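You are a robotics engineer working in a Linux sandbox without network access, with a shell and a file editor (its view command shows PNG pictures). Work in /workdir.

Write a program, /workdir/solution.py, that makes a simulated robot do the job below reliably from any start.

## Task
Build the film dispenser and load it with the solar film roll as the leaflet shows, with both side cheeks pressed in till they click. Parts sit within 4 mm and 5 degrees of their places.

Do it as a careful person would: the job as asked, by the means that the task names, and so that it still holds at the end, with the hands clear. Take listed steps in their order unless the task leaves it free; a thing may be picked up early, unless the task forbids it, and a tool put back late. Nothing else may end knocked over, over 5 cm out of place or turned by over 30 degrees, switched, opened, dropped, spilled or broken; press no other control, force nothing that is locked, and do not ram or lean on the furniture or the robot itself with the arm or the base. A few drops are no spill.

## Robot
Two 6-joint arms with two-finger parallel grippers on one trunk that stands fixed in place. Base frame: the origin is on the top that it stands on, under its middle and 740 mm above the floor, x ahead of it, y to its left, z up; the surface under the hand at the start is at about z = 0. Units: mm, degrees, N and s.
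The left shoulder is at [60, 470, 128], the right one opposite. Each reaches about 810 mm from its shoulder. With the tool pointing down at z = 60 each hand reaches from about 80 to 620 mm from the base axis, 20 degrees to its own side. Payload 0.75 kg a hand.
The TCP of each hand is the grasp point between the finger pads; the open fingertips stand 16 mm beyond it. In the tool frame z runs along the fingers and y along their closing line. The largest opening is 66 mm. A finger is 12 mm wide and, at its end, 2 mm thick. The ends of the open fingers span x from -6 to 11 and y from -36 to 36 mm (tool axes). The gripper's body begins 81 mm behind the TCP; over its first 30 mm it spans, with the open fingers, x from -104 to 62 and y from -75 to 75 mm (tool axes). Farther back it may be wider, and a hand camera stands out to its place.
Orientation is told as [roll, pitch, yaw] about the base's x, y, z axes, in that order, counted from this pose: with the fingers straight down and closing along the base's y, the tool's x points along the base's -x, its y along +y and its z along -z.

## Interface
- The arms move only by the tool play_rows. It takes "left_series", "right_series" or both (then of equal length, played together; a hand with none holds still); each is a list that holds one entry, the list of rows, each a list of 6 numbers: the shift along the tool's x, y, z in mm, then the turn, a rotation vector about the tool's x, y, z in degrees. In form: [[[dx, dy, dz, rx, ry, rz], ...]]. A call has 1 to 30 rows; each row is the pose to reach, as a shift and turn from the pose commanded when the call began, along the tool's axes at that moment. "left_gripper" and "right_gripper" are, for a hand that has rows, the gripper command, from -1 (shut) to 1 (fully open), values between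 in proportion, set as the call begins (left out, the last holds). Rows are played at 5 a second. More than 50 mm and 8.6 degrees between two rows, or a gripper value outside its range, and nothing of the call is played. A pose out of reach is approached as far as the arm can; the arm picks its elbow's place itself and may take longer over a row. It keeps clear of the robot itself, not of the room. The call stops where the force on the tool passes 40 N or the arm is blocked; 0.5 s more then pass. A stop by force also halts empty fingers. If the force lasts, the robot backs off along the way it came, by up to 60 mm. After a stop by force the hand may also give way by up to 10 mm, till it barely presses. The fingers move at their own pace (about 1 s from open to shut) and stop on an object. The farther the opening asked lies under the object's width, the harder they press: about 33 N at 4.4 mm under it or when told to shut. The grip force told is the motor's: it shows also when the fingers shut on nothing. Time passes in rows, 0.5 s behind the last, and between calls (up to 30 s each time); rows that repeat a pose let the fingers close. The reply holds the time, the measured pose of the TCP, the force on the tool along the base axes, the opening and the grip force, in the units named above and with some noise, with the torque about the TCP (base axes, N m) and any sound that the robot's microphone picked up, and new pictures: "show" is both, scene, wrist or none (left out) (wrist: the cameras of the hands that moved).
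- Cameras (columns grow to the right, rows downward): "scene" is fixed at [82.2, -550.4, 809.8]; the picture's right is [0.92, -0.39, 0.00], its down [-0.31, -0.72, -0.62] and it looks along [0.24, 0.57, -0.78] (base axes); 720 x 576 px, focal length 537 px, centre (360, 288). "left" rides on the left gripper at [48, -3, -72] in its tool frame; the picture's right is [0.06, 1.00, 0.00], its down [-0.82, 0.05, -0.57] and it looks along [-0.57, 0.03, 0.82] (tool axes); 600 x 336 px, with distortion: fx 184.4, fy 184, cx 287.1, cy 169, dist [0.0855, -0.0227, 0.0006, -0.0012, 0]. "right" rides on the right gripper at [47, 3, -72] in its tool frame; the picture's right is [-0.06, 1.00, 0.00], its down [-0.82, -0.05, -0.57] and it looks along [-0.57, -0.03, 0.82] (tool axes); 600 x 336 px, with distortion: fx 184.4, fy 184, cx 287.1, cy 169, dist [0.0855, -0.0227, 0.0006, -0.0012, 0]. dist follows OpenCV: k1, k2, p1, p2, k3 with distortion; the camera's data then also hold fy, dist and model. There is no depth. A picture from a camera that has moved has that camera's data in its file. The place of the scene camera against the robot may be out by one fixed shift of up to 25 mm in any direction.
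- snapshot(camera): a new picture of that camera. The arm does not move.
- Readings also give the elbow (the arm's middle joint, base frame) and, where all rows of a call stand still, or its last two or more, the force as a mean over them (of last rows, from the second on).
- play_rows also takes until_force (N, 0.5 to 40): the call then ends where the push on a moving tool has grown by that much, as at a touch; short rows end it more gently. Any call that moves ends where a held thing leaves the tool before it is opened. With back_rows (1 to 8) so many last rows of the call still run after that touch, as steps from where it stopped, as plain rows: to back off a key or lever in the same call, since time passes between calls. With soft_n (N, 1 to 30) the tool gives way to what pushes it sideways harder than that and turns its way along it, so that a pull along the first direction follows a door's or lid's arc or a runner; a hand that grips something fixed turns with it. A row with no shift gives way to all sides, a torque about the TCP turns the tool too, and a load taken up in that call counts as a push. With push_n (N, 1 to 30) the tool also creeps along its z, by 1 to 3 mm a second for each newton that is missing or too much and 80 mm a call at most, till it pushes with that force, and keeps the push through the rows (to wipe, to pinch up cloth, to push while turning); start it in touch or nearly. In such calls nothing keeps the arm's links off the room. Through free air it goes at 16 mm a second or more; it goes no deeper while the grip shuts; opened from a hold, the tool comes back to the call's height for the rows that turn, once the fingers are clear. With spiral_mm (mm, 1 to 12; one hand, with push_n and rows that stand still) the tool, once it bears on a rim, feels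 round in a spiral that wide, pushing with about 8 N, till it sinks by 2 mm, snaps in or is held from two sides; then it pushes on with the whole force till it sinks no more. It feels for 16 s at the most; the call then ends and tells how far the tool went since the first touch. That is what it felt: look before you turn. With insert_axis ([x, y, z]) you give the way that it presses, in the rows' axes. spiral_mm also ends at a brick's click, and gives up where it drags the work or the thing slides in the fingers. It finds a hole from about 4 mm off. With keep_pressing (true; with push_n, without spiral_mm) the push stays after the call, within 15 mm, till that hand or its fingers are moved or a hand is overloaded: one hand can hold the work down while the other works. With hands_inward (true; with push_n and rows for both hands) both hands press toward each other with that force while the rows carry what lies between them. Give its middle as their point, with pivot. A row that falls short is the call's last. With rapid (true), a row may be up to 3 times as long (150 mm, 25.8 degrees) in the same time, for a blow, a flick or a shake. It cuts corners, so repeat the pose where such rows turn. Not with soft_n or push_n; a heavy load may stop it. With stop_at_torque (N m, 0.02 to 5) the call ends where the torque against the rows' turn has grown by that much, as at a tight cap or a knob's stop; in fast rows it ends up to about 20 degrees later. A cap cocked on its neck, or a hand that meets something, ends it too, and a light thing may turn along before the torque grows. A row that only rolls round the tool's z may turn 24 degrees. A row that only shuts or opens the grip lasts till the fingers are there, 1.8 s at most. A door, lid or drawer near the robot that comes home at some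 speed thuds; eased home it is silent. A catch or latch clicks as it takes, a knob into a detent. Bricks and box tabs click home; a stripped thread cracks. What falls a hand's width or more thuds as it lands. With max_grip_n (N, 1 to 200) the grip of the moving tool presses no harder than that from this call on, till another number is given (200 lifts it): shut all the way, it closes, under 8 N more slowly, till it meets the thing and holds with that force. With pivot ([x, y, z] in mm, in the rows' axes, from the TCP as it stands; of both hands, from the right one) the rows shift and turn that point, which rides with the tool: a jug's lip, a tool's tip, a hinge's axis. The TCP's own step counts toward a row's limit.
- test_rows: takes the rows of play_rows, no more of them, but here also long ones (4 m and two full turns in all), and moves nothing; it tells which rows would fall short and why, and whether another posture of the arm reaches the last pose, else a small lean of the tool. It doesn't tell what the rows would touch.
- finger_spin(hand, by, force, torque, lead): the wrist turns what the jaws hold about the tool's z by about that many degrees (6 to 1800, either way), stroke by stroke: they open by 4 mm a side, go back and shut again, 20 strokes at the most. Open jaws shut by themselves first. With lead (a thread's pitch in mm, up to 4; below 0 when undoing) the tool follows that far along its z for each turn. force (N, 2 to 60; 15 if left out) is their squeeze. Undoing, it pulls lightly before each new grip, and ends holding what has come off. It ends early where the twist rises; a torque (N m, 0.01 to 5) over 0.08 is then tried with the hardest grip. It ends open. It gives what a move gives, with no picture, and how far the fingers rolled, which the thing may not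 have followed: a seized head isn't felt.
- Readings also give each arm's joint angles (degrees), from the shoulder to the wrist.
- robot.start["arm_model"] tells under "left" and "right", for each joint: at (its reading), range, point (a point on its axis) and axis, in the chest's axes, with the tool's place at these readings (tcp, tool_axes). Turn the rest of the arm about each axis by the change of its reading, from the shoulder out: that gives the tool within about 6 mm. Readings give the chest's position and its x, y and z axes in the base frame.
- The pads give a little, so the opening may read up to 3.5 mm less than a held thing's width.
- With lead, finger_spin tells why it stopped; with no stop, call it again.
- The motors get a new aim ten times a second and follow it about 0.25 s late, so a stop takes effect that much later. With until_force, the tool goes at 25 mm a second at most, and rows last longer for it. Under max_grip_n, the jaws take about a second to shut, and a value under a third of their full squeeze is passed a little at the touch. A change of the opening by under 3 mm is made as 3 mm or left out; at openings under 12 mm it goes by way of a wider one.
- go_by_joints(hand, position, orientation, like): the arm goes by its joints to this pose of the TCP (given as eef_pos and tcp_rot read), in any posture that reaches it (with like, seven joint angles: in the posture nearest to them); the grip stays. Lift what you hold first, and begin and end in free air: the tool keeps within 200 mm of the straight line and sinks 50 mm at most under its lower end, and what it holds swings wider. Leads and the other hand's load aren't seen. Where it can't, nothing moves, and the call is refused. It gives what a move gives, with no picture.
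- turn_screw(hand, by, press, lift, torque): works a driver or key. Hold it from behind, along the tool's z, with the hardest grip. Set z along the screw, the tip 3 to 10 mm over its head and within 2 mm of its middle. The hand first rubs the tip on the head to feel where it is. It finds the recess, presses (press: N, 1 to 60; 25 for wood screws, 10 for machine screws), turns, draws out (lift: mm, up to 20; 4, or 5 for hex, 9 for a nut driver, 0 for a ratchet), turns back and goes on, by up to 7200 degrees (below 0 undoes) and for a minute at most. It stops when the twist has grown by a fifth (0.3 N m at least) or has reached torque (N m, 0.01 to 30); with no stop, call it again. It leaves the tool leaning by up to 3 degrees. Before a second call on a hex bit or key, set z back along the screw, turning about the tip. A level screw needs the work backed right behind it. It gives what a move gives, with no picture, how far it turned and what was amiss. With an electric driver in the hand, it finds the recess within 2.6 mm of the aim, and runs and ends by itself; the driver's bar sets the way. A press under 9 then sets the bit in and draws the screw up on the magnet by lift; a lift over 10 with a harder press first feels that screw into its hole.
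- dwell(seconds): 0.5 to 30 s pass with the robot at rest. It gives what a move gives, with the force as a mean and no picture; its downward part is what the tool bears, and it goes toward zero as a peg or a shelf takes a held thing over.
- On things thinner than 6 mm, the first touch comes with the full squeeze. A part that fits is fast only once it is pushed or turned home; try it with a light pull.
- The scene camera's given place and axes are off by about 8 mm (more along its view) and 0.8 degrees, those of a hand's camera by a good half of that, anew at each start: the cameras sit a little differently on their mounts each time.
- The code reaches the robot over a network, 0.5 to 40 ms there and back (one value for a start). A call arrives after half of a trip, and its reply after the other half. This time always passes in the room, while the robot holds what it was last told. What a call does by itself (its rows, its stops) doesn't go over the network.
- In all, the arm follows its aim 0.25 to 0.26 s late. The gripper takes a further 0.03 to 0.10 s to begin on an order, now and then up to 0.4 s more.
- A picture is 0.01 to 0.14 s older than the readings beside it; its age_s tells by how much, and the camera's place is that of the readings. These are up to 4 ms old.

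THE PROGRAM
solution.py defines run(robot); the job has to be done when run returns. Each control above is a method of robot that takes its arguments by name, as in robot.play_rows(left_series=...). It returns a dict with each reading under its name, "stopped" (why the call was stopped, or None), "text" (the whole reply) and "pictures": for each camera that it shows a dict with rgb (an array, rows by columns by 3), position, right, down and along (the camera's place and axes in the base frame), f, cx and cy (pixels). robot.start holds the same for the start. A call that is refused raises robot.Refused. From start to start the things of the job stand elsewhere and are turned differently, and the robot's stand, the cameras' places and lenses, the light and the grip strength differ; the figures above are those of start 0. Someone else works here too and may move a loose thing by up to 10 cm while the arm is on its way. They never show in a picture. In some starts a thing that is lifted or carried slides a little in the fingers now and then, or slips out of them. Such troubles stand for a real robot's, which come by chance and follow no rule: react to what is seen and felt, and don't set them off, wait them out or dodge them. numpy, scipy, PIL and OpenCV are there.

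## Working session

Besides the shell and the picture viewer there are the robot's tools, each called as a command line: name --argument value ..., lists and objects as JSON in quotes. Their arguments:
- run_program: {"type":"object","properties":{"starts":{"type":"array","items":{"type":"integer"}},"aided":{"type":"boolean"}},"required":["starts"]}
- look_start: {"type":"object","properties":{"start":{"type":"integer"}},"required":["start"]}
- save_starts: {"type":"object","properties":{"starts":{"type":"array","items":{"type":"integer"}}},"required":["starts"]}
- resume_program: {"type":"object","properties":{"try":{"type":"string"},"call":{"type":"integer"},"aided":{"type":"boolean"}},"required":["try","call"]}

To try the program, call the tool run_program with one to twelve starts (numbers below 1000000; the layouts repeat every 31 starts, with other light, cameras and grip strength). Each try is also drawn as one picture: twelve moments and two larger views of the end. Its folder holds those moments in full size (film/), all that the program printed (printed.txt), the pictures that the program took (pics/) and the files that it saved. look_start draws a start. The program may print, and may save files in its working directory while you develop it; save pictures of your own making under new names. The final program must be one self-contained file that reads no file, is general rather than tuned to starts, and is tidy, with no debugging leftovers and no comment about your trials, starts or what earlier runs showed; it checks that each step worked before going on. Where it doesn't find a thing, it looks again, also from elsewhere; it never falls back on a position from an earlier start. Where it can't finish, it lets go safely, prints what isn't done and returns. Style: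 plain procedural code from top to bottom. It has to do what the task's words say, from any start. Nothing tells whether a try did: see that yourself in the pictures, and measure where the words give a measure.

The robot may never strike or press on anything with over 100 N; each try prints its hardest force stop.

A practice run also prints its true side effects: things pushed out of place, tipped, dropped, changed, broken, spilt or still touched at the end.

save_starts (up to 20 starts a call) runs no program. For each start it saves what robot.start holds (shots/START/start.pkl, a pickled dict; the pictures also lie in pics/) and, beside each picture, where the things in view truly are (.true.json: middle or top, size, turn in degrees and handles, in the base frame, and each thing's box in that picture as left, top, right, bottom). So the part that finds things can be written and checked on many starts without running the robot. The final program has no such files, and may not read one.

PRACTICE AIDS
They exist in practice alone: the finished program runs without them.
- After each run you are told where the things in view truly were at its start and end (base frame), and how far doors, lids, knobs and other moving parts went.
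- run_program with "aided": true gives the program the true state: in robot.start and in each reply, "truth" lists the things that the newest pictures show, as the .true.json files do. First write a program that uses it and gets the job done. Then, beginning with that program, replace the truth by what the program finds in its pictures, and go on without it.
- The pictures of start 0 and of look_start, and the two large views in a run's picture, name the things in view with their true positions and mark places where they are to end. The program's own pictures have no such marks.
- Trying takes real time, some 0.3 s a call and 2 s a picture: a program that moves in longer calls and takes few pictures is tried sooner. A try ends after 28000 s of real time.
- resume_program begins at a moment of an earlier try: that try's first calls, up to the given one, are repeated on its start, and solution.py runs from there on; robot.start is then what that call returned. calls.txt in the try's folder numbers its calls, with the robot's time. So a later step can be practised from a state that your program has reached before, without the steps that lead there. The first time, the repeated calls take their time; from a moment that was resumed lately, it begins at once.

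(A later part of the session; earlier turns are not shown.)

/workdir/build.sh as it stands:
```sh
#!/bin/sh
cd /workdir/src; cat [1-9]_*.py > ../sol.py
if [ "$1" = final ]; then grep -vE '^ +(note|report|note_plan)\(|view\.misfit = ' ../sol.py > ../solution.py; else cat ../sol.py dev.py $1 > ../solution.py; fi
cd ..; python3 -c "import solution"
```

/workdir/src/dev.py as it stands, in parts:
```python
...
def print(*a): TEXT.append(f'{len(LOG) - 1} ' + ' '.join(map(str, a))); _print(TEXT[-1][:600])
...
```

```bash
cd /workdir && sed -n 425,500p runs/038_start232/calls.txt | cut -c1-220; ls runs/038_start232/film
```

```text
425 1020.5 s play_rows
426 1023.0 s play_rows
427 1024.5 s play_rows
428 1025.8 s play_rows
429 1026.6 s play_rows
430 1028.6 s play_rows
431 1030.6 s play_rows
432 1031.3 s play_rows
433 1033.6 s play_rows
434 1036.3 s play_rows
435 1038.4 s play_rows
436 1041.0 s play_rows
437 1043.7 s play_rows
438 1046.7 s play_rows
439 1049.6 s play_rows
440 1053.9 s play_rows
441 1057.0 s play_rows
442 1057.8 s play_rows
443 1061.7 s play_rows
444 1064.9 s play_rows
445 1065.6 s play_rows
446 1070.5 s play_rows
447 1071.2 s play_rows
448 1080.2 s play_rows
449 1085.0 s play_rows
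450 1085.7 s play_rows
451 1094.0 s play_rows
452 1097.3 s play_rows
453 1098.1 s play_rows
454 1106.8 s play_rows
455 1109.9 s play_rows
456 1110.7 s play_rows
457 1113.7 s play_rows
458 1116.4 s play_rows
459 1119.6 s play_rows
460 1120.3 s play_rows
461 1124.0 s play_rows
462 1124.7 s play_rows
463 1128.1 s play_rows
464 1128.8 s play_rows
465 1133.7 s play_rows
466 1134.4 s play_rows
467 1138.3 s play_rows
468 1142.0 s play_rows
469 1142.7 s play_rows
470 1147.0 s play_rows
471 1153.9 s play_rows
472 1157.0 s play_rows
473 1158.4 s play_rows
474 1159.1 s play_rows
475 1161.6 s play_rows
476 1163.2 s play_rows
477 1164.5 s play_rows
478 1165.2 s play_rows
479 1167.4 s play_rows
480 1169.3 s play_rows
481 1170.1 s play_rows
482 1172.4 s play_rows
483 1174.5 s play_rows
484 1176.6 s play_rows
485 1179.3 s play_rows
486 1181.9 s play_rows
487 1185.1 s play_rows
488 1188.2 s play_rows
489 1192.2 s play_rows
490 1193.0 s play_rows
491 1196.9 s play_rows
492 1199.7 s play_rows
493 1200.4 s play_rows
494 1206.3 s play_rows
495 1211.3 s play_rows
496 1212.0 s play_rows
497 1218.9 s play_rows
498 1222.0 s play_rows
499 1225.3 s play_rows
500 1228.4 s play_rows
00_0s.png
01_56s.png
02_114s.png
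03_149s.png
04_253s.png
05_364s.png
06_505s.png
07_696s.png
08_958s.png
09_1124s.png
10_1314s.png
11_1462s.png
```

```bash
cd /workdir && ls runs/038_start232/pics | tr '\n' ' ' | cut -c1-3000; sed -n 375,425p runs/038_start232/calls.txt | tr '\n' ';'; cat tools/grid.py
```

```text
000_left.json 000_left.png 000_right.json 000_right.png 000_scene.json 000_scene.png 005_left.json 005_left.png 008_left.json 008_left.png 010_left.json 010_left.png 013_left.json 013_left.png 017_left.json 017_left.png 021_right.json 021_right.png 024_right.json 024_right.png 026_right.json 026_right.png 029_right.json 029_right.png 033_right.json 033_right.png 039_left.json 039_left.png 042_left.json 042_left.png 048_left.json 048_left.png 051_left.json 051_left.png 053_left.json 053_left.png 056_left.json 056_left.png 063_right.json 063_right.png 065_right.json 065_right.png 068_right.json 068_right.png 070_right.json 070_right.png 075_right.json 075_right.png 078_right.json 078_right.png 084_right.json 084_right.png 088_right.json 088_right.png 091_right.json 091_right.png 100_left.json 100_left.png 101_right.json 101_right.png 102_left.json 102_left.png 105_right.json 105_right.png 106_left.json 106_left.png 112_right.json 112_right.png 113_left.json 113_left.png 127_right.json 127_right.png 128_left.json 128_left.png 135_right.json 135_right.png 139_right.json 139_right.png 142_right.json 142_right.png 150_left.json 150_left.png 151_right.json 151_right.png 152_left.json 152_left.png 157_right.json 157_right.png 158_left.json 158_left.png 162_right.json 162_right.png 163_left.json 163_left.png 166_right.json 166_right.png 167_left.json 167_left.png 183_right.json 183_right.png 184_left.json 184_left.png 192_right.json 192_right.png 199_right.json 199_right.png 202_right.json 202_right.png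 210_left.json 210_left.png 211_right.json 211_right.png 212_left.json 212_left.png 217_right.json 217_right.png 218_left.json 218_left.png 223_right.json 223_right.png 224_left.json 224_left.png 230_right.json 230_right.png 231_left.json 231_left.png 240_right.json 240_right.png 241_left.json 241_left.png 248_left.json 248_left.png 251_left.json 251_left.png 254_left.json 254_left.png 261_right.json 261_right.png 262_left.json 262_left.png 263_right.json 263_right.png 268_left.json 268_left.png 269_right.json 269_right.png 275_left.json 275_left.png 276_right.json 276_right.png 281_left.json 281_left.png 282_right.json 282_right.png 291_left.json 291_left.png 292_right.json 292_right.png 301_right.json 301_right.png 305_right.json 305_right.png 308_right.json 308_right.png 318_left.json 318_left.png 321_left.json 321_left.png 325_left.json 325_left.png 331_right.json 331_right.png 335_right.json 335_right.png 339_right.json 339_right.png 346_left.json 346_left.png 347_right.json 347_right.png 348_left.json 348_left.png 353_right.json 353_right.png 354_left.json 354_left.png 360_right.json 360_right.png 361_left.json 361_left.png 366_right.json 366_right.png 367_left.json 367_left.png 376_right.json 376_right.png 377_left.json 377_left.png 384_right.json 384_right.png 388_right.json 388_right.png 391_right.json 391_right.png 398_left.json 398_left.png 399_right.json 399_right.png 400_left.json 400_left.png 406_right.json 406_right.png 407_left.json 407_left
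375 892.2 s play_rows;376 893.6 s play_rows;377 895.1 s play_rows;378 897.3 s play_rows;379 899.8 s play_rows;380 902.0 s play_rows;381 902.7 s play_rows;382 903.5 s play_rows;383 908.1 s play_rows;384 910.9 s play_rows;385 914.9 s play_rows;386 921.4 s play_rows;387 925.0 s play_rows;388 926.4 s play_rows;389 927.8 s play_rows;390 929.1 s play_rows;391 929.8 s play_rows;392 932.3 s play_rows;393 933.9 s play_rows;394 935.2 s play_rows;395 936.5 s play_rows;396 937.9 s play_rows;397 938.6 s play_rows;398 940.7 s play_rows;399 942.5 s play_rows;400 943.2 s play_rows;401 945.7 s play_rows;402 948.5 s play_rows;403 950.4 s play_rows;404 952.6 s play_rows;405 958.1 s play_rows;406 962.4 s play_rows;407 965.7 s play_rows;408 967.9 s play_rows;409 970.6 s play_rows;410 973.4 s play_rows;411 977.2 s play_rows;412 977.9 s play_rows;413 983.2 s play_rows;414 987.5 s play_rows;415 988.2 s play_rows;416 993.5 s play_rows;417 998.1 s play_rows;418 1002.6 s play_rows;419 1003.4 s play_rows;420 1008.7 s play_rows;421 1012.4 s play_rows;422 1015.4 s play_rows;423 1018.4 s play_rows;424 1019.7 s play_rows;425 1020.5 s play_rows;import sys,cv2,numpy as np,os
# grid.py out cols scale rot files...
out,cols,sc,rot=sys.argv[1],int(sys.argv[2]),float(sys.argv[3]),int(sys.argv[4])
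ims=[]
for f in sys.argv[5:]:
    im=cv2.imread(f)
    if rot: im=im[::-1,::-1].copy()
    im=cv2.resize(im,None,fx=sc,fy=sc,interpolation=cv2.INTER_CUBIC if sc>1 else cv2.INTER_AREA)
    cv2.putText(im,os.path.basename(f)[:-4],(5,15),0,0.5,(0,0,255),1)
    ims.append(im)
h=max(i.shape[0] for i in ims); w=max(i.shape[1] for i in ims)
ims=[np.pad(i,((0,h-i.shape[0]),(0,w-i.shape[1]),(0,0))) for i in ims]
while len(ims)%cols: ims.append(np.zeros_like(ims[0]))
cv2.imwrite(out,np.vstack([np.hstack(ims[i:i+cols]) for i in range(0,len(ims),cols)]))
```

```bash
cd /workdir && ./build.sh && ls runs | tail -3 && cat tools/n.sh
```

```text
038_start238
038_start239
038_start240
#!/bin/sh
# n.sh RUN lo hi : notes between calls
awk -v a=$2 -v b=$3 '$1>=a && $1<=b' /workdir/runs/$1/notes.txt | sed 's/  */ /g' | cut -c1-190
```

run_program --starts '[232]' --aided true

```text
start 232: the program ran to its end; ended at 1192 s after 502 calls; force stops 0; side effects: none; picture: runs/039_start232/film.png
truly, at the start (base frame, mm): dispenser base middle [298.0, -184.0, 12.0], turned -7.0 degrees; carrying roller middle [172.0, 144.0, 11.0], turned -78.0 degrees; guide roller middle [313.0, 200.0, 20.0], turned -90.0 degrees; brake roller middle [368.0, 200.0, 20.0], turned -90.0 degrees; carrying roller middle [491.0, 260.0, 11.0], turned -86.0 degrees; solar film roll middle [245.0, -430.0, 36.0], turned -90.0 degrees; side cheek middle [405.0, -375.0, 69.0], turned -90.0 degrees; side cheek middle [405.0, -445.0, 69.0], turned -90.0 degrees; dispenser leaflet middle [612.0, -121.0, 133.0], turned -90.0 degrees
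truly, at the end (base frame, mm): dispenser base middle [298.0, -184.0, 12.0], turned -7.0 degrees; carrying roller middle [296.0, -204.0, 43.0], turned 173.0 degrees; guide roller middle [291.0, -241.0, 43.0], turned 173.0 degrees; brake roller middle [298.0, -181.0, 112.0], turned 173.0 degrees; carrying roller middle [299.0, -160.0, 43.0], turned 173.0 degrees; solar film roll middle [299.0, -182.0, 74.0], turned 173.0 degrees; side cheek middle [171.0, -166.0, 69.0], turned 173.0 degrees; side cheek middle [425.0, -197.0, 69.0], turned -7.0 degrees; roller wax tub middle [650.0, 430.0, 45.0], turned -72.0 degrees; core plug box middle [660.0, -640.0, 26.0], turned -99.0 degrees
240 While fitting the carrying roller: the left hand was stopped: stopped in row 10 (left hand): the held thing left the tool; the commanded pose is now the measured one.
266 While fitting the carrying roller: the left hand was stopped: stopped in row 11 (left hand): the held thing left the tool; the commanded pose is now the measured one.
295 While fitting the carrying roller: the left hand was stopped: stopped in row 5 (left hand): the held thing left the tool; the commanded pose is now the measured one.
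502 The dispenser is built and loaded.
502 calls 503 pictures 141 cpu 205 time 1191.7
```

```bash
cd /workdir && ls runs/038_start232/pics/*.png | sed 's/.*\///;s/.png//' | awk -F_ '$1>=380' | tr '\n' ' '; cd runs/038_start232/pics; python3 ../../../tools/grid.py ../../../view/c.png 3 0.8 0 $(ls *.png | awk -F_ '$1>=413 && $1<=480')
```

```text
384_right 388_right 391_right 398_left 399_right 400_left 406_right 407_left 409_right 410_left 413_right 414_left 425_right 426_left 436_right 442_right 445_right 458_right 461_right 465_right 472_right 476_right 479_right 489_right 493_right 495_right 498_right 501_right 504_right 508_left 511_left 513_left 515_left 518_left 523_right 527_right 530_right 540_right 543_right 546_right 552_right 556_right 560_right 568_left 569_right 570_left 577_left 578_right 579_left 584_right 586_left 594_right 596_right 599_right 604_right 609_right 612_right 618_left 619_right 620_left 625_right 626_left 629_right 630_left 639_right 640_left 
```

View /workdir/view/c.png

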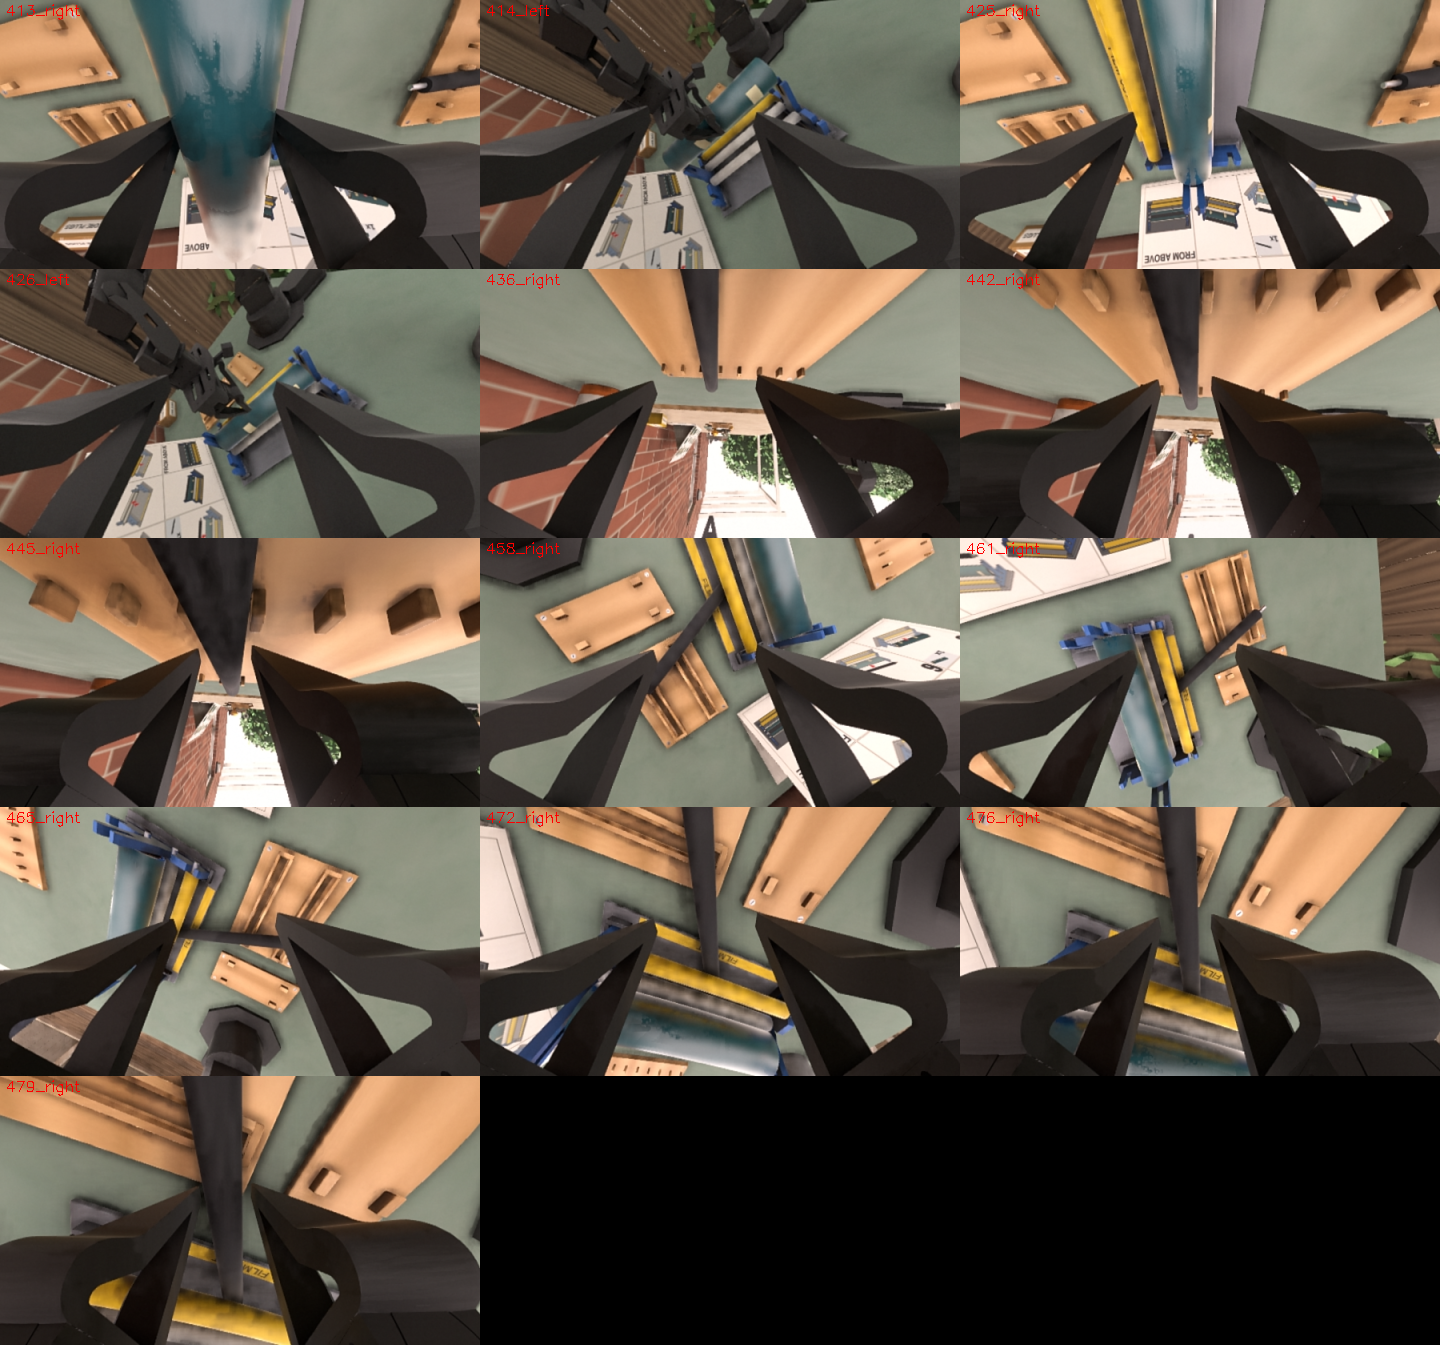

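```bash
cd /workdir/runs/038_start232/pics; python3 ../../../tools/grid.py ../../../view/c.png 4 0.65 0 $(ls *.png | awk -F_ '$1>=489 && $1<=586')
```

```text
(no output)
```

View /workdir/view/c.png

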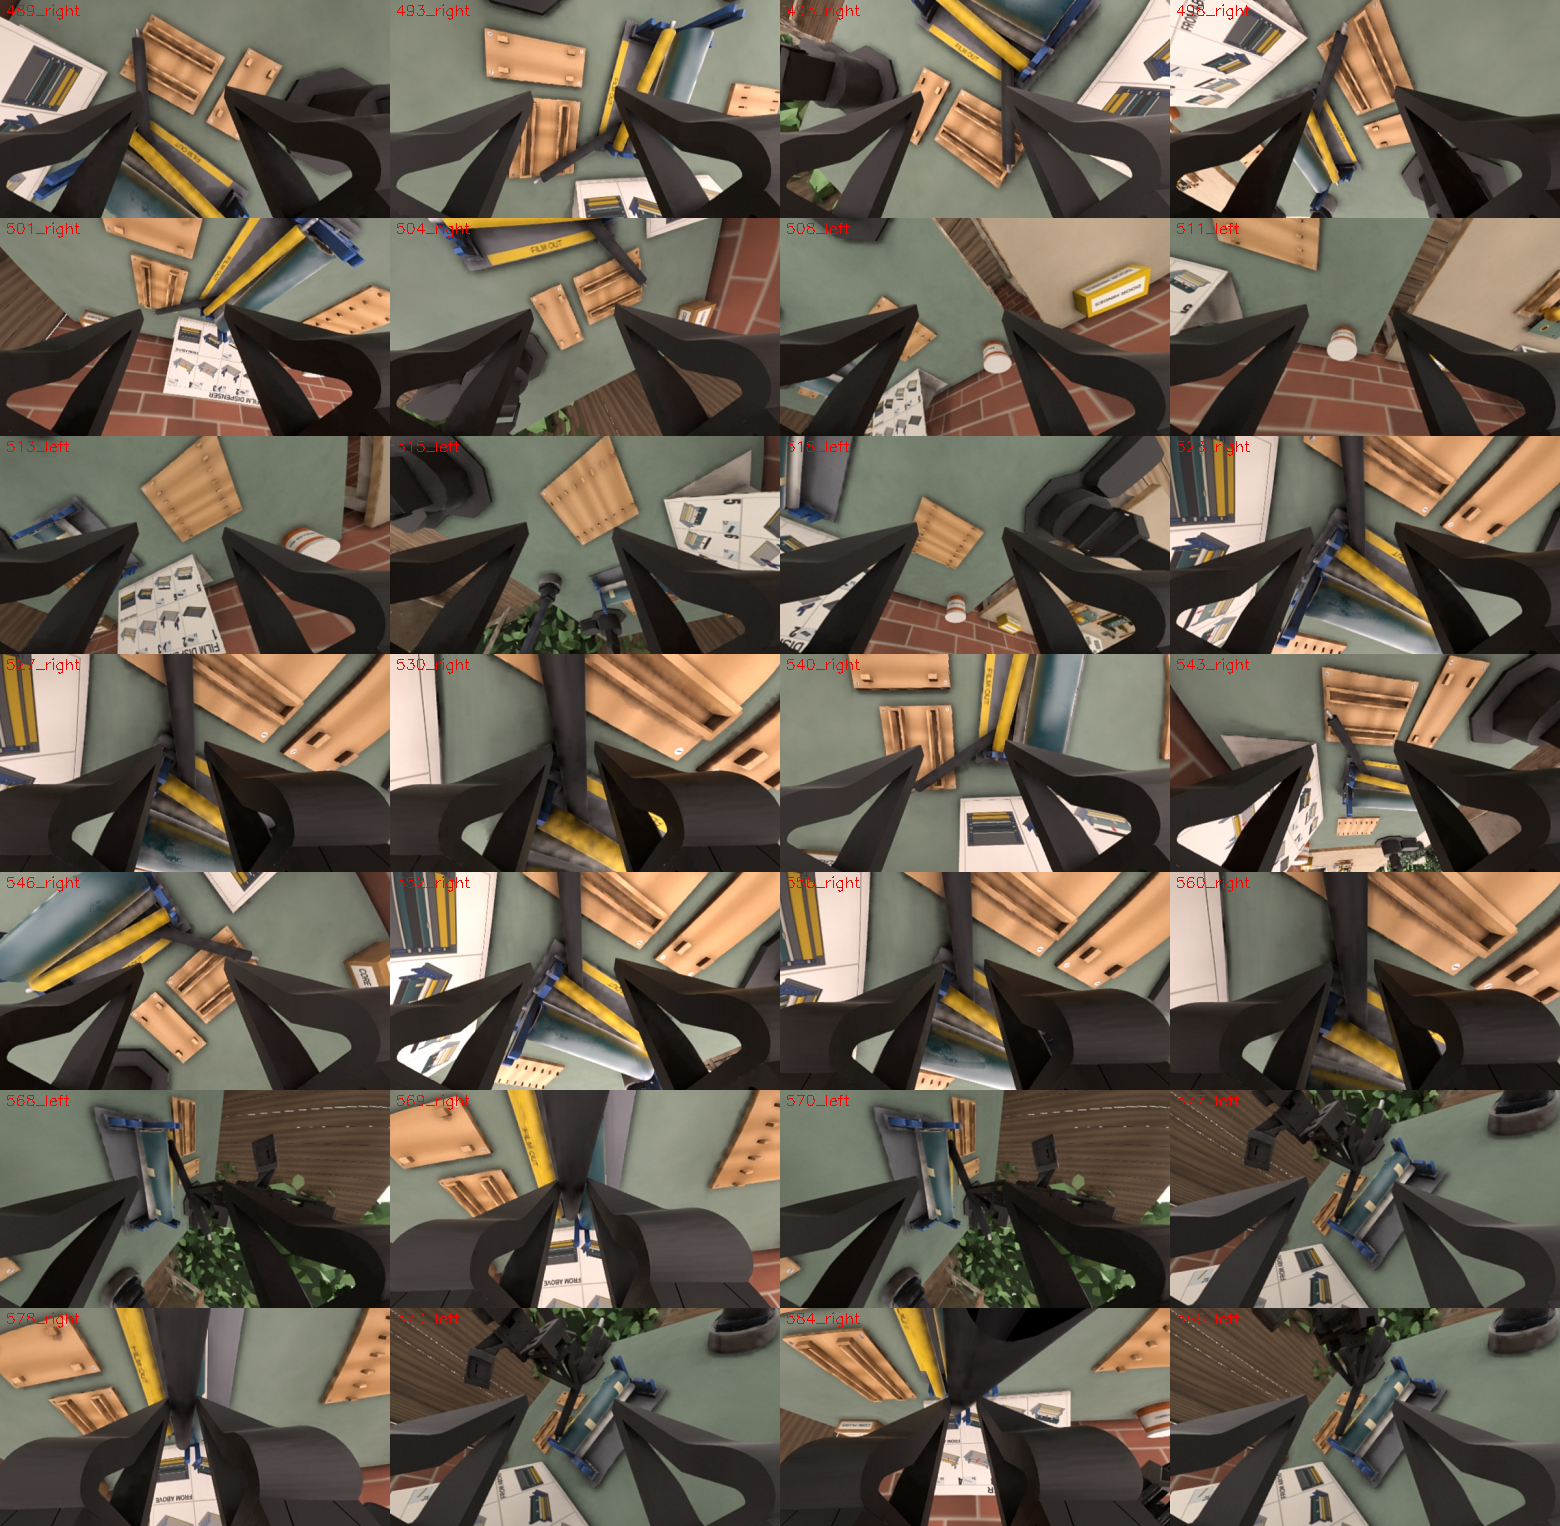

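```bash
cd /workdir && cat > solution.py <<'E'
def run(robot):
    print(robot.start['text'][:1500])
    print(robot.dwell(seconds=1)['text'][:900])
    robot.snapshot(camera='scene'); robot.snapshot(camera='right')
E
```

```text
(no output)
```

resume_program --try "038_start232" --call 403

```text
start 232: the program ran to its end; ended at 952 s after 3 calls; force stops 1, the hardest at 40 N; side effects: fd brake is still touched; picture: runs/040_start232/film.png
truly, at the start (base frame, mm): dispenser base middle [298.0, -184.0, 12.0], turned -7.0 degrees; carrying roller middle [172.0, 144.0, 11.0], turned -78.0 degrees; guide roller middle [313.0, 200.0, 20.0], turned -90.0 degrees; brake roller middle [368.0, 200.0, 20.0], turned -90.0 degrees; carrying roller middle [491.0, 260.0, 11.0], turned -86.0 degrees; solar film roll middle [245.0, -430.0, 36.0], turned -90.0 degrees; side cheek middle [405.0, -375.0, 69.0], turned -90.0 degrees; side cheek middle [405.0, -445.0, 69.0], turned -90.0 degrees; dispenser leaflet middle [612.0, -121.0, 133.0], turned -90.0 degrees
truly, at the end (base frame, mm): dispenser base middle [298.0, -184.0, 12.0], turned -7.0 degrees; carrying roller middle [297.0, -204.0, 43.0], turned 173.0 degrees; guide roller middle [290.0, -241.0, 43.0], turned 173.0 degrees; brake roller middle [360.0, 180.0, 51.0], turned -92.0 degrees; carrying roller middle [301.0, -159.0, 43.0], turned 173.0 degrees; solar film roll middle [300.0, -182.0, 73.0], turned 173.0 degrees; side cheek middle [171.0, -166.0, 69.0], turned 173.0 degrees; side cheek middle [425.0, -197.0, 69.0], turned -7.0 degrees; dispenser leaflet middle [612.0, -121.0, 133.0], turned -90.0 degrees; roller wax tub middle [650.0, 430.0, 45.0], turned -72.0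 degrees
time: 950.4
left_eef_pos: [362.0, 473.4, 305.6]
left_tcp_rot: [0.4, -4.3, 4.6]
left_wrist_force: [0.4, 0.3, 0.9]
left_wrist_torque: [0.04, 0.03, -0.03]
left_gripper_width: 65.9
left_finger_force: 0.0
left_joint angles: [-0.2, -12.0, 0.0, 88.3, -0.7, 99.5, 4.3]
left_elbow: [56.0, 469.9, 434.1]
right_eef_pos: [357.6, 140.4, 74.3]
right_tcp_rot: [1.3, -35.7, 85.7]
right_wrist_force: [-4.3, -8.3, -3.3]
right_wrist_torque: [-0.25, 0.06, 0.05]
right_gripper_width: 21.4
right_finger_force: 33.1
right_joint angles: [59.3, 53.1, 0.0, 41.5, 20.0, 55.0, -34.0]
right_elbow: [200.9, -233.0, 260.9]
right joints allow a turn about the tool's z of: [210.0, -140.0]
chest position: [0.1, -0.0, 127.9]
chest axes: [[1.0, 0.0, 0.0], [0.0, 1.0, 0.0], [0.0, 0.0, 1.0]]
stops so far: 1, the hardest at 40 N
stopped in row 5 (right hand): the force on the tool passed its limit at 40 N (the readings are from after the stop); the commanded pose is now the measured one
time: 952.0
left_eef_pos: [362.0, 473.5, 305.7]
left_tcp_rot: [0.4, -4.3, 4.6]
left_wrist_force: [-0.5, 0.1, 0.0]
left_mean force: [0.32, -0.03, 0.07]
left_wrist_torque: [0.0, 0.02, -0.01]
left_gripper_width: 65.9
left_finger_force: 0.1
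left_joint angles: [-0.2, -12.0, 0.0, 88.3, -0.7, 99.5, 4.3]
left_elbow: [56.0, 469.9, 434.1]
right_eef_pos: [358.3, 141.4, 75.3]
right_tcp_rot: [1.2, -36.0, 85.7]
right_wrist_force: [-3.0, -4.2, -3.3]
right_mean force: [-3.97, -6.64, -2.81]
right_wrist_torque: [-0.17, 0.01, 0.02]
right_gripper_width: 21.4
right_finger_force: 33.0
right_joint angles: [59.3, 53.1, 0.0, 41.4, 20.0, 54.7, -34.0]
right_elbow: [200.9, -233.0, 260.1]
chest position: [0.1, -0.0, 127.9]
chest axes: [[1.0, 0.0, 0.0], [0.0, 1.0, 0.0], [0.0, 0.0, 1.0]]
stops so far: 1, the hardest at 40 N
```

resume_program --try "038_start232" --call 402

```text
start 232: the program ran to its end; ended at 950 s after 3 calls; force stops 0; side effects: fd brake is still touched; picture: runs/041_start232/film.png
truly, at the start (base frame, mm): dispenser base middle [298.0, -184.0, 12.0], turned -7.0 degrees; carrying roller middle [172.0, 144.0, 11.0], turned -78.0 degrees; guide roller middle [313.0, 200.0, 20.0], turned -90.0 degrees; brake roller middle [368.0, 200.0, 20.0], turned -90.0 degrees; carrying roller middle [491.0, 260.0, 11.0], turned -86.0 degrees; solar film roll middle [245.0, -430.0, 36.0], turned -90.0 degrees; side cheek middle [405.0, -375.0, 69.0], turned -90.0 degrees; side cheek middle [405.0, -445.0, 69.0], turned -90.0 degrees; dispenser leaflet middle [612.0, -121.0, 133.0], turned -90.0 degrees
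truly, at the end (base frame, mm): dispenser base middle [298.0, -184.0, 12.0], turned -7.0 degrees; carrying roller middle [297.0, -204.0, 43.0], turned 173.0 degrees; guide roller middle [290.0, -241.0, 43.0], turned 173.0 degrees; brake roller middle [368.0, 202.0, 78.0], turned -90.0 degrees; carrying roller middle [301.0, -159.0, 43.0], turned 173.0 degrees; solar film roll middle [300.0, -182.0, 73.0], turned 173.0 degrees; side cheek middle [171.0, -166.0, 69.0], turned 173.0 degrees; side cheek middle [425.0, -197.0, 69.0], turned -7.0 degrees; dispenser leaflet middle [612.0, -121.0, 133.0], turned -90.0 degrees; roller wax tub middle [650.0, 430.0, 45.0], turned -72.0 degrees
time: 948.5
left_eef_pos: [362.0, 473.5, 305.6]
left_tcp_rot: [0.4, -4.2, 4.6]
left_wrist_force: [0.4, 0.3, 0.9]
left_wrist_torque: [0.05, 0.03, -0.03]
left_gripper_width: 65.9
left_finger_force: 0.0
left_joint angles: [-0.2, -12.0, 0.0, 88.3, -0.7, 99.5, 4.3]
left_elbow: [56.0, 469.9, 434.1]
right_eef_pos: [367.6, 161.2, 100.6]
right_tcp_rot: [-4.7, -42.2, 91.6]
right_wrist_force: [8.9, 13.4, -2.3]
right_wrist_torque: [-0.25, 0.06, 0.06]
right_gripper_width: 21.4
right_finger_force: 33.1
right_joint angles: [59.3, 54.2, 0.0, 37.2, 21.8, 51.2, -38.5]
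right_elbow: [201.9, -231.0, 254.9]
right joints allow a turn about the tool's z of: [210.0, -130.0]
chest position: [0.1, -0.0, 127.9]
chest axes: [[1.0, 0.0, 0.0], [0.0, 1.0, 0.0], [0.0, 0.0, 1.0]]
time: 950.0
left_eef_pos: [362.0, 473.5, 305.6]
left_tcp_rot: [0.4, -4.3, 4.6]
left_wrist_force: [-0.4, 0.1, 0.0]
left_mean force: [0.34, -0.03, 0.07]
left_wrist_torque: [0.0, 0.02, -0.01]
left_gripper_width: 65.9
left_finger_force: 0.1
left_joint angles: [-0.2, -12.0, 0.0, 88.3, -0.7, 99.5, 4.3]
left_elbow: [56.0, 469.9, 434.1]
right_eef_pos: [367.3, 161.0, 99.7]
right_tcp_rot: [-4.6, -42.2, 91.6]
right_wrist_force: [8.0, 14.0, -2.8]
right_mean force: [8.4, 13.79, -2.08]
right_wrist_torque: [-0.23, 0.03, 0.05]
right_gripper_width: 21.4
right_finger_force: 33.0
right_joint angles: [59.3, 54.1, 0.0, 37.5, 21.9, 51.0, -38.6]
right_elbow: [201.9, -231.0, 256.1]
chest position: [0.1, -0.0, 127.9]
chest axes: [[1.0, 0.0, 0.0], [0.0, 1.0, 0.0], [0.0, 0.0, 1.0]]
```

```bash
cd /workdir && cat src/3_arm.py src/2_shapes.py
```

```text
# ---------------------------------------------------------------- model of an arm

SHOULDERS = {'left': (60, 470, 128), 'right': (60, -470, 128)}
UPPER_ARM, FOREARM, HAND = (60, 0, 300), 300, 199.7
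LOWEST_JOINTS = np.array([-165, -98, 35, -120, 12, -168])
HIGHEST_JOINTS = np.array([165, 65, 168, 120, 120, 168])
STIFFNESS = np.radians([43e3, 265e3, 227e3, 10.4e3, 37e3, 10.4e3])  # N mm per degree
OPEN = 66.0
UPPER_ARM_BALLS = row_of_balls((0, 0, 60, 42), (20, 0, 300, 50), 6)
FOREARM_BALLS = row_of_balls((0, 0, 0, 48), (250, 0, 0, 42), 7)
HAND_BALLS = np.vstack([row_of_balls((-14, -60, -97, 22), (-14, 60, -97, 22), 6),
                        row_of_balls((12, -60, -97, 22), (12, 60, -97, 22), 6),
                        row_of_balls((-55, 0, -122, 30), (-92, 0, -118, 36), 2),
                        row_of_balls((30, 0, -92, 14), (48, 0, -86, 18), 2),
                        row_of_balls((0, 0, -135, 44), (0, 0, -200, 48), 3)])
FINGER_BALLS = np.vstack([row_of_balls((side * 4, 1.5, 14, 2), (side * 13, 13, -40, 12), 6)
                          for side in (-1, 1)] + [(-16, 12, -62, 14), (16, 12, -62, 14)])
TRUNK_BALLS = np.vstack([[(0, 0, 20, 64), (0, 0, 70, 52)], row_of_balls((0, 0, 110, 32), (-180, 0, 600, 32), 12),
                         *[[(x, y, 0, 112), (x, y, z - 20, 66)] for x, y, z in SHOULDERS.values()]])
MOUNT_BALLS = np.vstack([[(x, y, 48, 110), (x + 50, y - 31, 52, 61), (x + 50, y + 31, 52, 61)]
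                         for x, y, _ in SHOULDERS.values()])  # the robot keeps its hands out of these


def links(arm, q):
    """The frame behind each joint; the last one is the tool's."""
    q = np.moveaxis(np.asarray(q, float), -1, 0)
    waist = shift(*SHOULDERS[arm.name]) @ turn(Z, q[0])
    upper = waist @ turn(Y, q[1])
    elbow = upper @ shift(*UPPER_ARM) @ turn(Y, q[2] - 90)
    twist = elbow @ shift(FOREARM, 0, 0) @ turn(X, q[3])
    wrist = twist @ turn(Y, q[4])
    return waist, upper, elbow, twist, wrist, wrist @ turn(X, q[5]) @ shift(HAND, 0, 0) @ turn(Y, 90)


def tool_pose(arm, q=None):
    return links(arm, arm.q if q is None else q)[-1]


def joints_for(arm, pose):
    """Joint angles with the elbow up. A pose beyond the reach gives a stretched elbow."""
    x, y, z = np.moveaxis(pose[..., :3, 3] - HAND * pose[..., :3, Z] - SHOULDERS[arm.name], -1, 0)
    radius, upper = np.hypot(x, y), norm(UPPER_ARM)
    span = np.hypot(radius, z)
    cosine = (upper ** 2 + span ** 2 - FOREARM ** 2) / (2 * upper * span)
    rise = np.arctan2(z, radius) + np.arccos(np.clip(cosine, -1, 1))
    waist = np.degrees(np.arctan2(y, x))
    shoulder = np.degrees(np.arctan2(UPPER_ARM[Z], UPPER_ARM[X]) - rise)
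    dip = np.degrees(np.arctan2(upper * np.sin(rise) - z, radius - upper * np.cos(rise)))
    hand = turn(Y, -dip) @ turn(Z, -waist) @ pose @ turn(Y, -90)
    wrist = np.degrees([np.arctan2(hand[..., Y, X], -hand[..., Z, X]), np.arccos(hand[..., X, X].clip(-1, 1)),
                        np.arctan2(hand[..., X, Y], hand[..., X, Z])])
    return np.stack([waist, shoulder, dip - shoulder + 90, *wrist], -1)


def joint_room(q):
    """Degrees left before the nearest joint limit, or before the camera mount meets the forearm."""
    folded = np.interp(abs(q[..., 5]), (100, 140), (120, 98)) - q[..., 4]
    return np.minimum(np.minimum(q - LOWEST_JOINTS, HIGHEST_JOINTS - q).min(-1), folded)


def friction_band(arm, q):
    """Middle and half width of the range by which a resting joint's command may differ from its angle."""
    waist, _, elbow, twist, _, _ = links(arm, q)
    upper_load = (inv(waist) @ twist)[X, 3] / 400
    fore_load = waist[:3, X] @ elbow[:3, X]
    high = np.array([0.11, 0.22 - 0.34 * upper_load, -0.04 * fore_load, 0.14, 0.18, 0.2])
    low = np.array([-0.11, 0.3 - 1.93 * upper_load, -0.93 * fore_load, -0.14, -0.18, -0.2])
    return (high + low) / 2, np.maximum(0.43 * (high - low), 0.05)


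def give_under(arm, q, force):
    """How far beyond its angle each joint must be commanded for the tool to push with this force."""
    frames = links(arm, q)
    tip = frames[-1][:3, 3]
    levers = [np.cross(frame[:3, axis], tip - frame[:3, 3]) for frame, axis in zip(frames, (Z, Y, Y, X, Y, Z))]
    return np.array(levers) @ force / STIFFNESS


def carry_balls(pose, balls):
    centres = apply(pose, balls[:, :3])
    return np.concatenate([centres, np.broadcast_to(balls[:, 3:], centres.shape[:-1] + (1,))], -1)


def hand_balls(width):
    finger = FINGER_BALLS + (0, width / 2, 0, 0)
    return np.vstack([HAND_BALLS, finger, finger * (1, -1, 1, 1)])


def arm_balls(arm):
    """The room that an arm takes up now, and in the postures that it has claimed."""
    _, upper, elbow, _, _, tool = links(arm, [arm.q, *arm.claims])
    return np.concatenate([carry_balls(upper, UPPER_ARM_BALLS), carry_balls(elbow, FOREARM_BALLS),
                           carry_balls(tool, hand_balls(arm.width))], 1).reshape(-1, 4)


# ---------------------------------------------------------------- shapes of the things

GREY, RIM, YELLOW, BLUE, TEAL, WHITE, BLACK, TABLE, OTHER = range(9)


def solid(points, colour):
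    """A convex body: its bounding planes, and its edges as two ends and two face normals."""
    points = np.array(points, float)
    hull = ConvexHull(points)
    faces = np.round(hull.equations, 5) + 0.0
    edges = []
    for i, corners in enumerate(hull.simplices):
        for k, j in enumerate(hull.neighbors[i]):
            skin_side = np.ptp(points[:, Z]) < 0.3 and max(faces[i, Z], faces[j, Z]) < 0.9
            if j > i and faces[i, :3] @ faces[j, :3] < 0.9999 and not skin_side:
                edges.append([*points[np.delete(corners, k)], faces[i, :3], faces[j, :3]])
    return Record(planes=np.unique(faces, axis=0), first=np.array([0]), colour=np.array([colour]),
                  edges=np.array(edges), owner=np.zeros(len(edges), int))


def box(x, y, z, colour):
    return solid(list(product(x, y, z)), colour)


def rod(half_length, radius, colour, sides=24):
    angles = np.arange(sides) * 2 * np.pi / sides
    ring = radius * np.c_[np.cos(angles), np.sin(angles)]
    return solid([(x, y, z) for x in (-half_length, half_length) for y, z in ring], colour)


def join(shapes):
    planes = np.cumsum([0] + [len(shape.planes) for shape in shapes])
    bodies = np.cumsum([0] + [len(shape.first) for shape in shapes])
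    return Record(planes=np.vstack([shape.planes for shape in shapes]),
                  first=np.concatenate([shape.first + n for shape, n in zip(shapes, planes)]),
                  colour=np.concatenate([shape.colour for shape in shapes]),
                  edges=np.vstack([shape.edges for shape in shapes]),
                  owner=np.concatenate([shape.owner + n for shape, n in zip(shapes, bodies)]))


def placed(shape, pose):
    edges = shape.edges @ pose[:3, :3].T
    edges[:, :2] += pose[:3, 3]
    return Record(planes=shape.planes @ inv(pose), first=shape.first, colour=shape.colour, edges=edges,
                  owner=shape.owner)


def cast(shape, eye, rays, margin=0.0):
    """How far each ray runs until it meets the shape (inf: never), and which body it meets."""
    rate = rays.astype('f4') @ shape.planes[:, :3].T.astype('f4')
    height = (shape.planes[:, :3] @ eye + shape.planes[:, 3] - margin).astype('f4')
    crossing = -height / np.where(abs(rate) < 1e-9, 1e-9, rate)
    entry = np.maximum.reduceat(np.where(rate <= -1e-9, crossing, -1e9), shape.first, axis=1)
    leave = np.minimum.reduceat(np.where(rate > -1e-9, crossing, 1e9), shape.first, axis=1)
    entry = np.where((entry < leave) & (leave > 0), entry, np.inf)
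    return entry.min(1), entry.argmin(1)


def distance_to(shape, points):
    """A lower bound of each point's distance from the shape."""
    planes = shape.planes.astype('f4')
    heights = planes[:, :3] @ points.reshape(-1, 3).T.astype('f4') + planes[:, 3:]
    bodies = [body.max(0) for body in np.split(heights, shape.first[1:])]
    return np.min(bodies, axis=0).reshape(points.shape[:-1])


PLATE_BOTTOM, PLATE_TOP, END_WALL_TOP, SIDE_WALL_TOP = 3.0, 8.8, 20.8, 23.2
CHANNEL_X, CHANNEL_Y = 128.3, 2.6
CHEEK_FOOT = 72.0  # below the cheek's origin, which is where the fingers pinch its tower
INNER_NOTCH, OUTER_NOTCH, NOTCH_FLOOR = 22.0, 60.0, 30.0
ROLLER_RADIUS, PIN_RADIUS, FILM_RADIUS = 11.0, 4.0, 27.0


def base_shape():
    """x runs from channel to channel, and the FILM OUT stripe lies towards -y."""
    channel = []
    for side in (-1, 1):
        section = [(5.5, PLATE_TOP), (5.5, END_WALL_TOP), (7.1, SIDE_WALL_TOP - 0.1),
                   (11.6, SIDE_WALL_TOP - 0.1), (11.6, PLATE_TOP)]
        end = (side * 75.85, side * 81.2)
        channel += [solid([(side * x, y, z) for x, z in section for y in (-76.5, 76.5)], GREY),
                    box((side * 7.1, side * 11.6), (-76.5, 76.5), (SIDE_WALL_TOP - 0.1, SIDE_WALL_TOP), RIM),
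                    box((-11.4, 11.4), end, (PLATE_TOP, END_WALL_TOP - 0.1), GREY),
                    box((-11.4, 11.4), end, (END_WALL_TOP - 0.1, END_WALL_TOP), RIM)]
    return join([box((-150, 150), (-92.5, 92.5), (PLATE_BOTTOM, PLATE_TOP), GREY),
                 box((-110.8, 110.8), (-91.4, -74.4), (PLATE_TOP, PLATE_TOP + 0.2), YELLOW),
                 *[placed(join(channel), shift(x, CHANNEL_Y, 0)) for x in (-CHANNEL_X, CHANNEL_X)]])


def without_long_rims(shape):
    """The look of a channel's long rims changes with what hangs over them, so then they are no guide."""
    keep = (shape.colour[shape.owner] != RIM) | (norm(shape.edges[:, 1] - shape.edges[:, 0], axis=1) < 100)
    return Record(**{**vars(shape), 'edges': shape.edges[keep], 'owner': shape.owner[keep]})


def cheek_shape():
    """x runs through the cheek, y along its foot."""
    def tooth(left, right, low, top):
        return [(left, low), (right, low), (right, top - 4.2), (right - 2.6, top), (left + 2.6, top),
                (left, top - 4.2)]

    teeth = [tooth(INNER_NOTCH + 4.5, OUTER_NOTCH - 4.5, 20, 50.2), tooth(OUTER_NOTCH + 4.5, 75, 20, 50.2),
             tooth(4.8, 13.5, 70, 120)]
    halves = [[(75, 0), (75, NOTCH_FLOOR)], [(17.5, 20), (17.5, 43), (13.5, 52.5)], [(13.5, 40), (13.5, 85.4)]]
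    profiles = teeth + [[(-y, z) for y, z in profile] for profile in teeth]
    profiles += [half + [(-y, z) for y, z in half] for half in halves]
    return join([solid([(x, y, z - CHEEK_FOOT) for x in (-5, 5) for y, z in profile], BLUE)
                 for profile in profiles])


def roller_shape(colour):
    return join([rod(120, ROLLER_RADIUS, colour), rod(138, PIN_RADIUS, OTHER, 8)])


@cache
def fingers_shape(width):
    """Both fingers in the tool's frame, from cross sections along them."""
    sections = [(16, (-4, 7), (0, 2.5)), (-37, (-20, 20.5), (3, 21)), (-55, (-26, 31), (4, 20)),
                (-81, (-30, 32), (4, 20))]
    return join([solid([(x, side * (y + width / 2), z) for z, xs, ys in sections[i:i + 2]
                        for x in xs for y in ys], OTHER) for side in (-1, 1) for i in range(3)])


def row_of_balls(start, end, count):
    """Balls (x, y, z, radius) stand for whatever moves when room is checked."""
    return np.linspace(start, end, count)


BASE = base_shape()
CHEEK = cheek_shape()
CHEEK_IN_STAND = join([CHEEK, box((-11, 11), (-81, 81), (-9 - CHEEK_FOOT, 14 - CHEEK_FOOT), OTHER)])
FILM_ROLL = join([rod(119, FILM_RADIUS - 0.5, TEAL, 32), rod(119.2, FILM_RADIUS - 0.6, OTHER, 32)])
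LEAFLET = join([solid([(x, y + back, z) for x in (-210, 210) for y, z in ((-97, 0), (50.5, 265))
                       for back in (0, 3)], WHITE),
                solid([(x, y, z) for x in (-190, 190) for y, z in ((-90, 0), (40, 235), (97, 0))], OTHER)])
CHEEK_BALLS = np.vstack([row_of_balls((0, -68, z - CHEEK_FOOT, 8), (0, 68, z - CHEEK_FOOT, 8), 9)
                         for z in (8, 42)] + [row_of_balls((0, 0, -10, 14), (0, 0, 36, 14), 3)])
ROLLER_BALLS = row_of_balls((-128, 0, 0, 12), (128, 0, 0, 12), 17)
FILM_BALLS = row_of_balls((-103, 0, 0, 30), (103, 0, 0, 30), 9)
```

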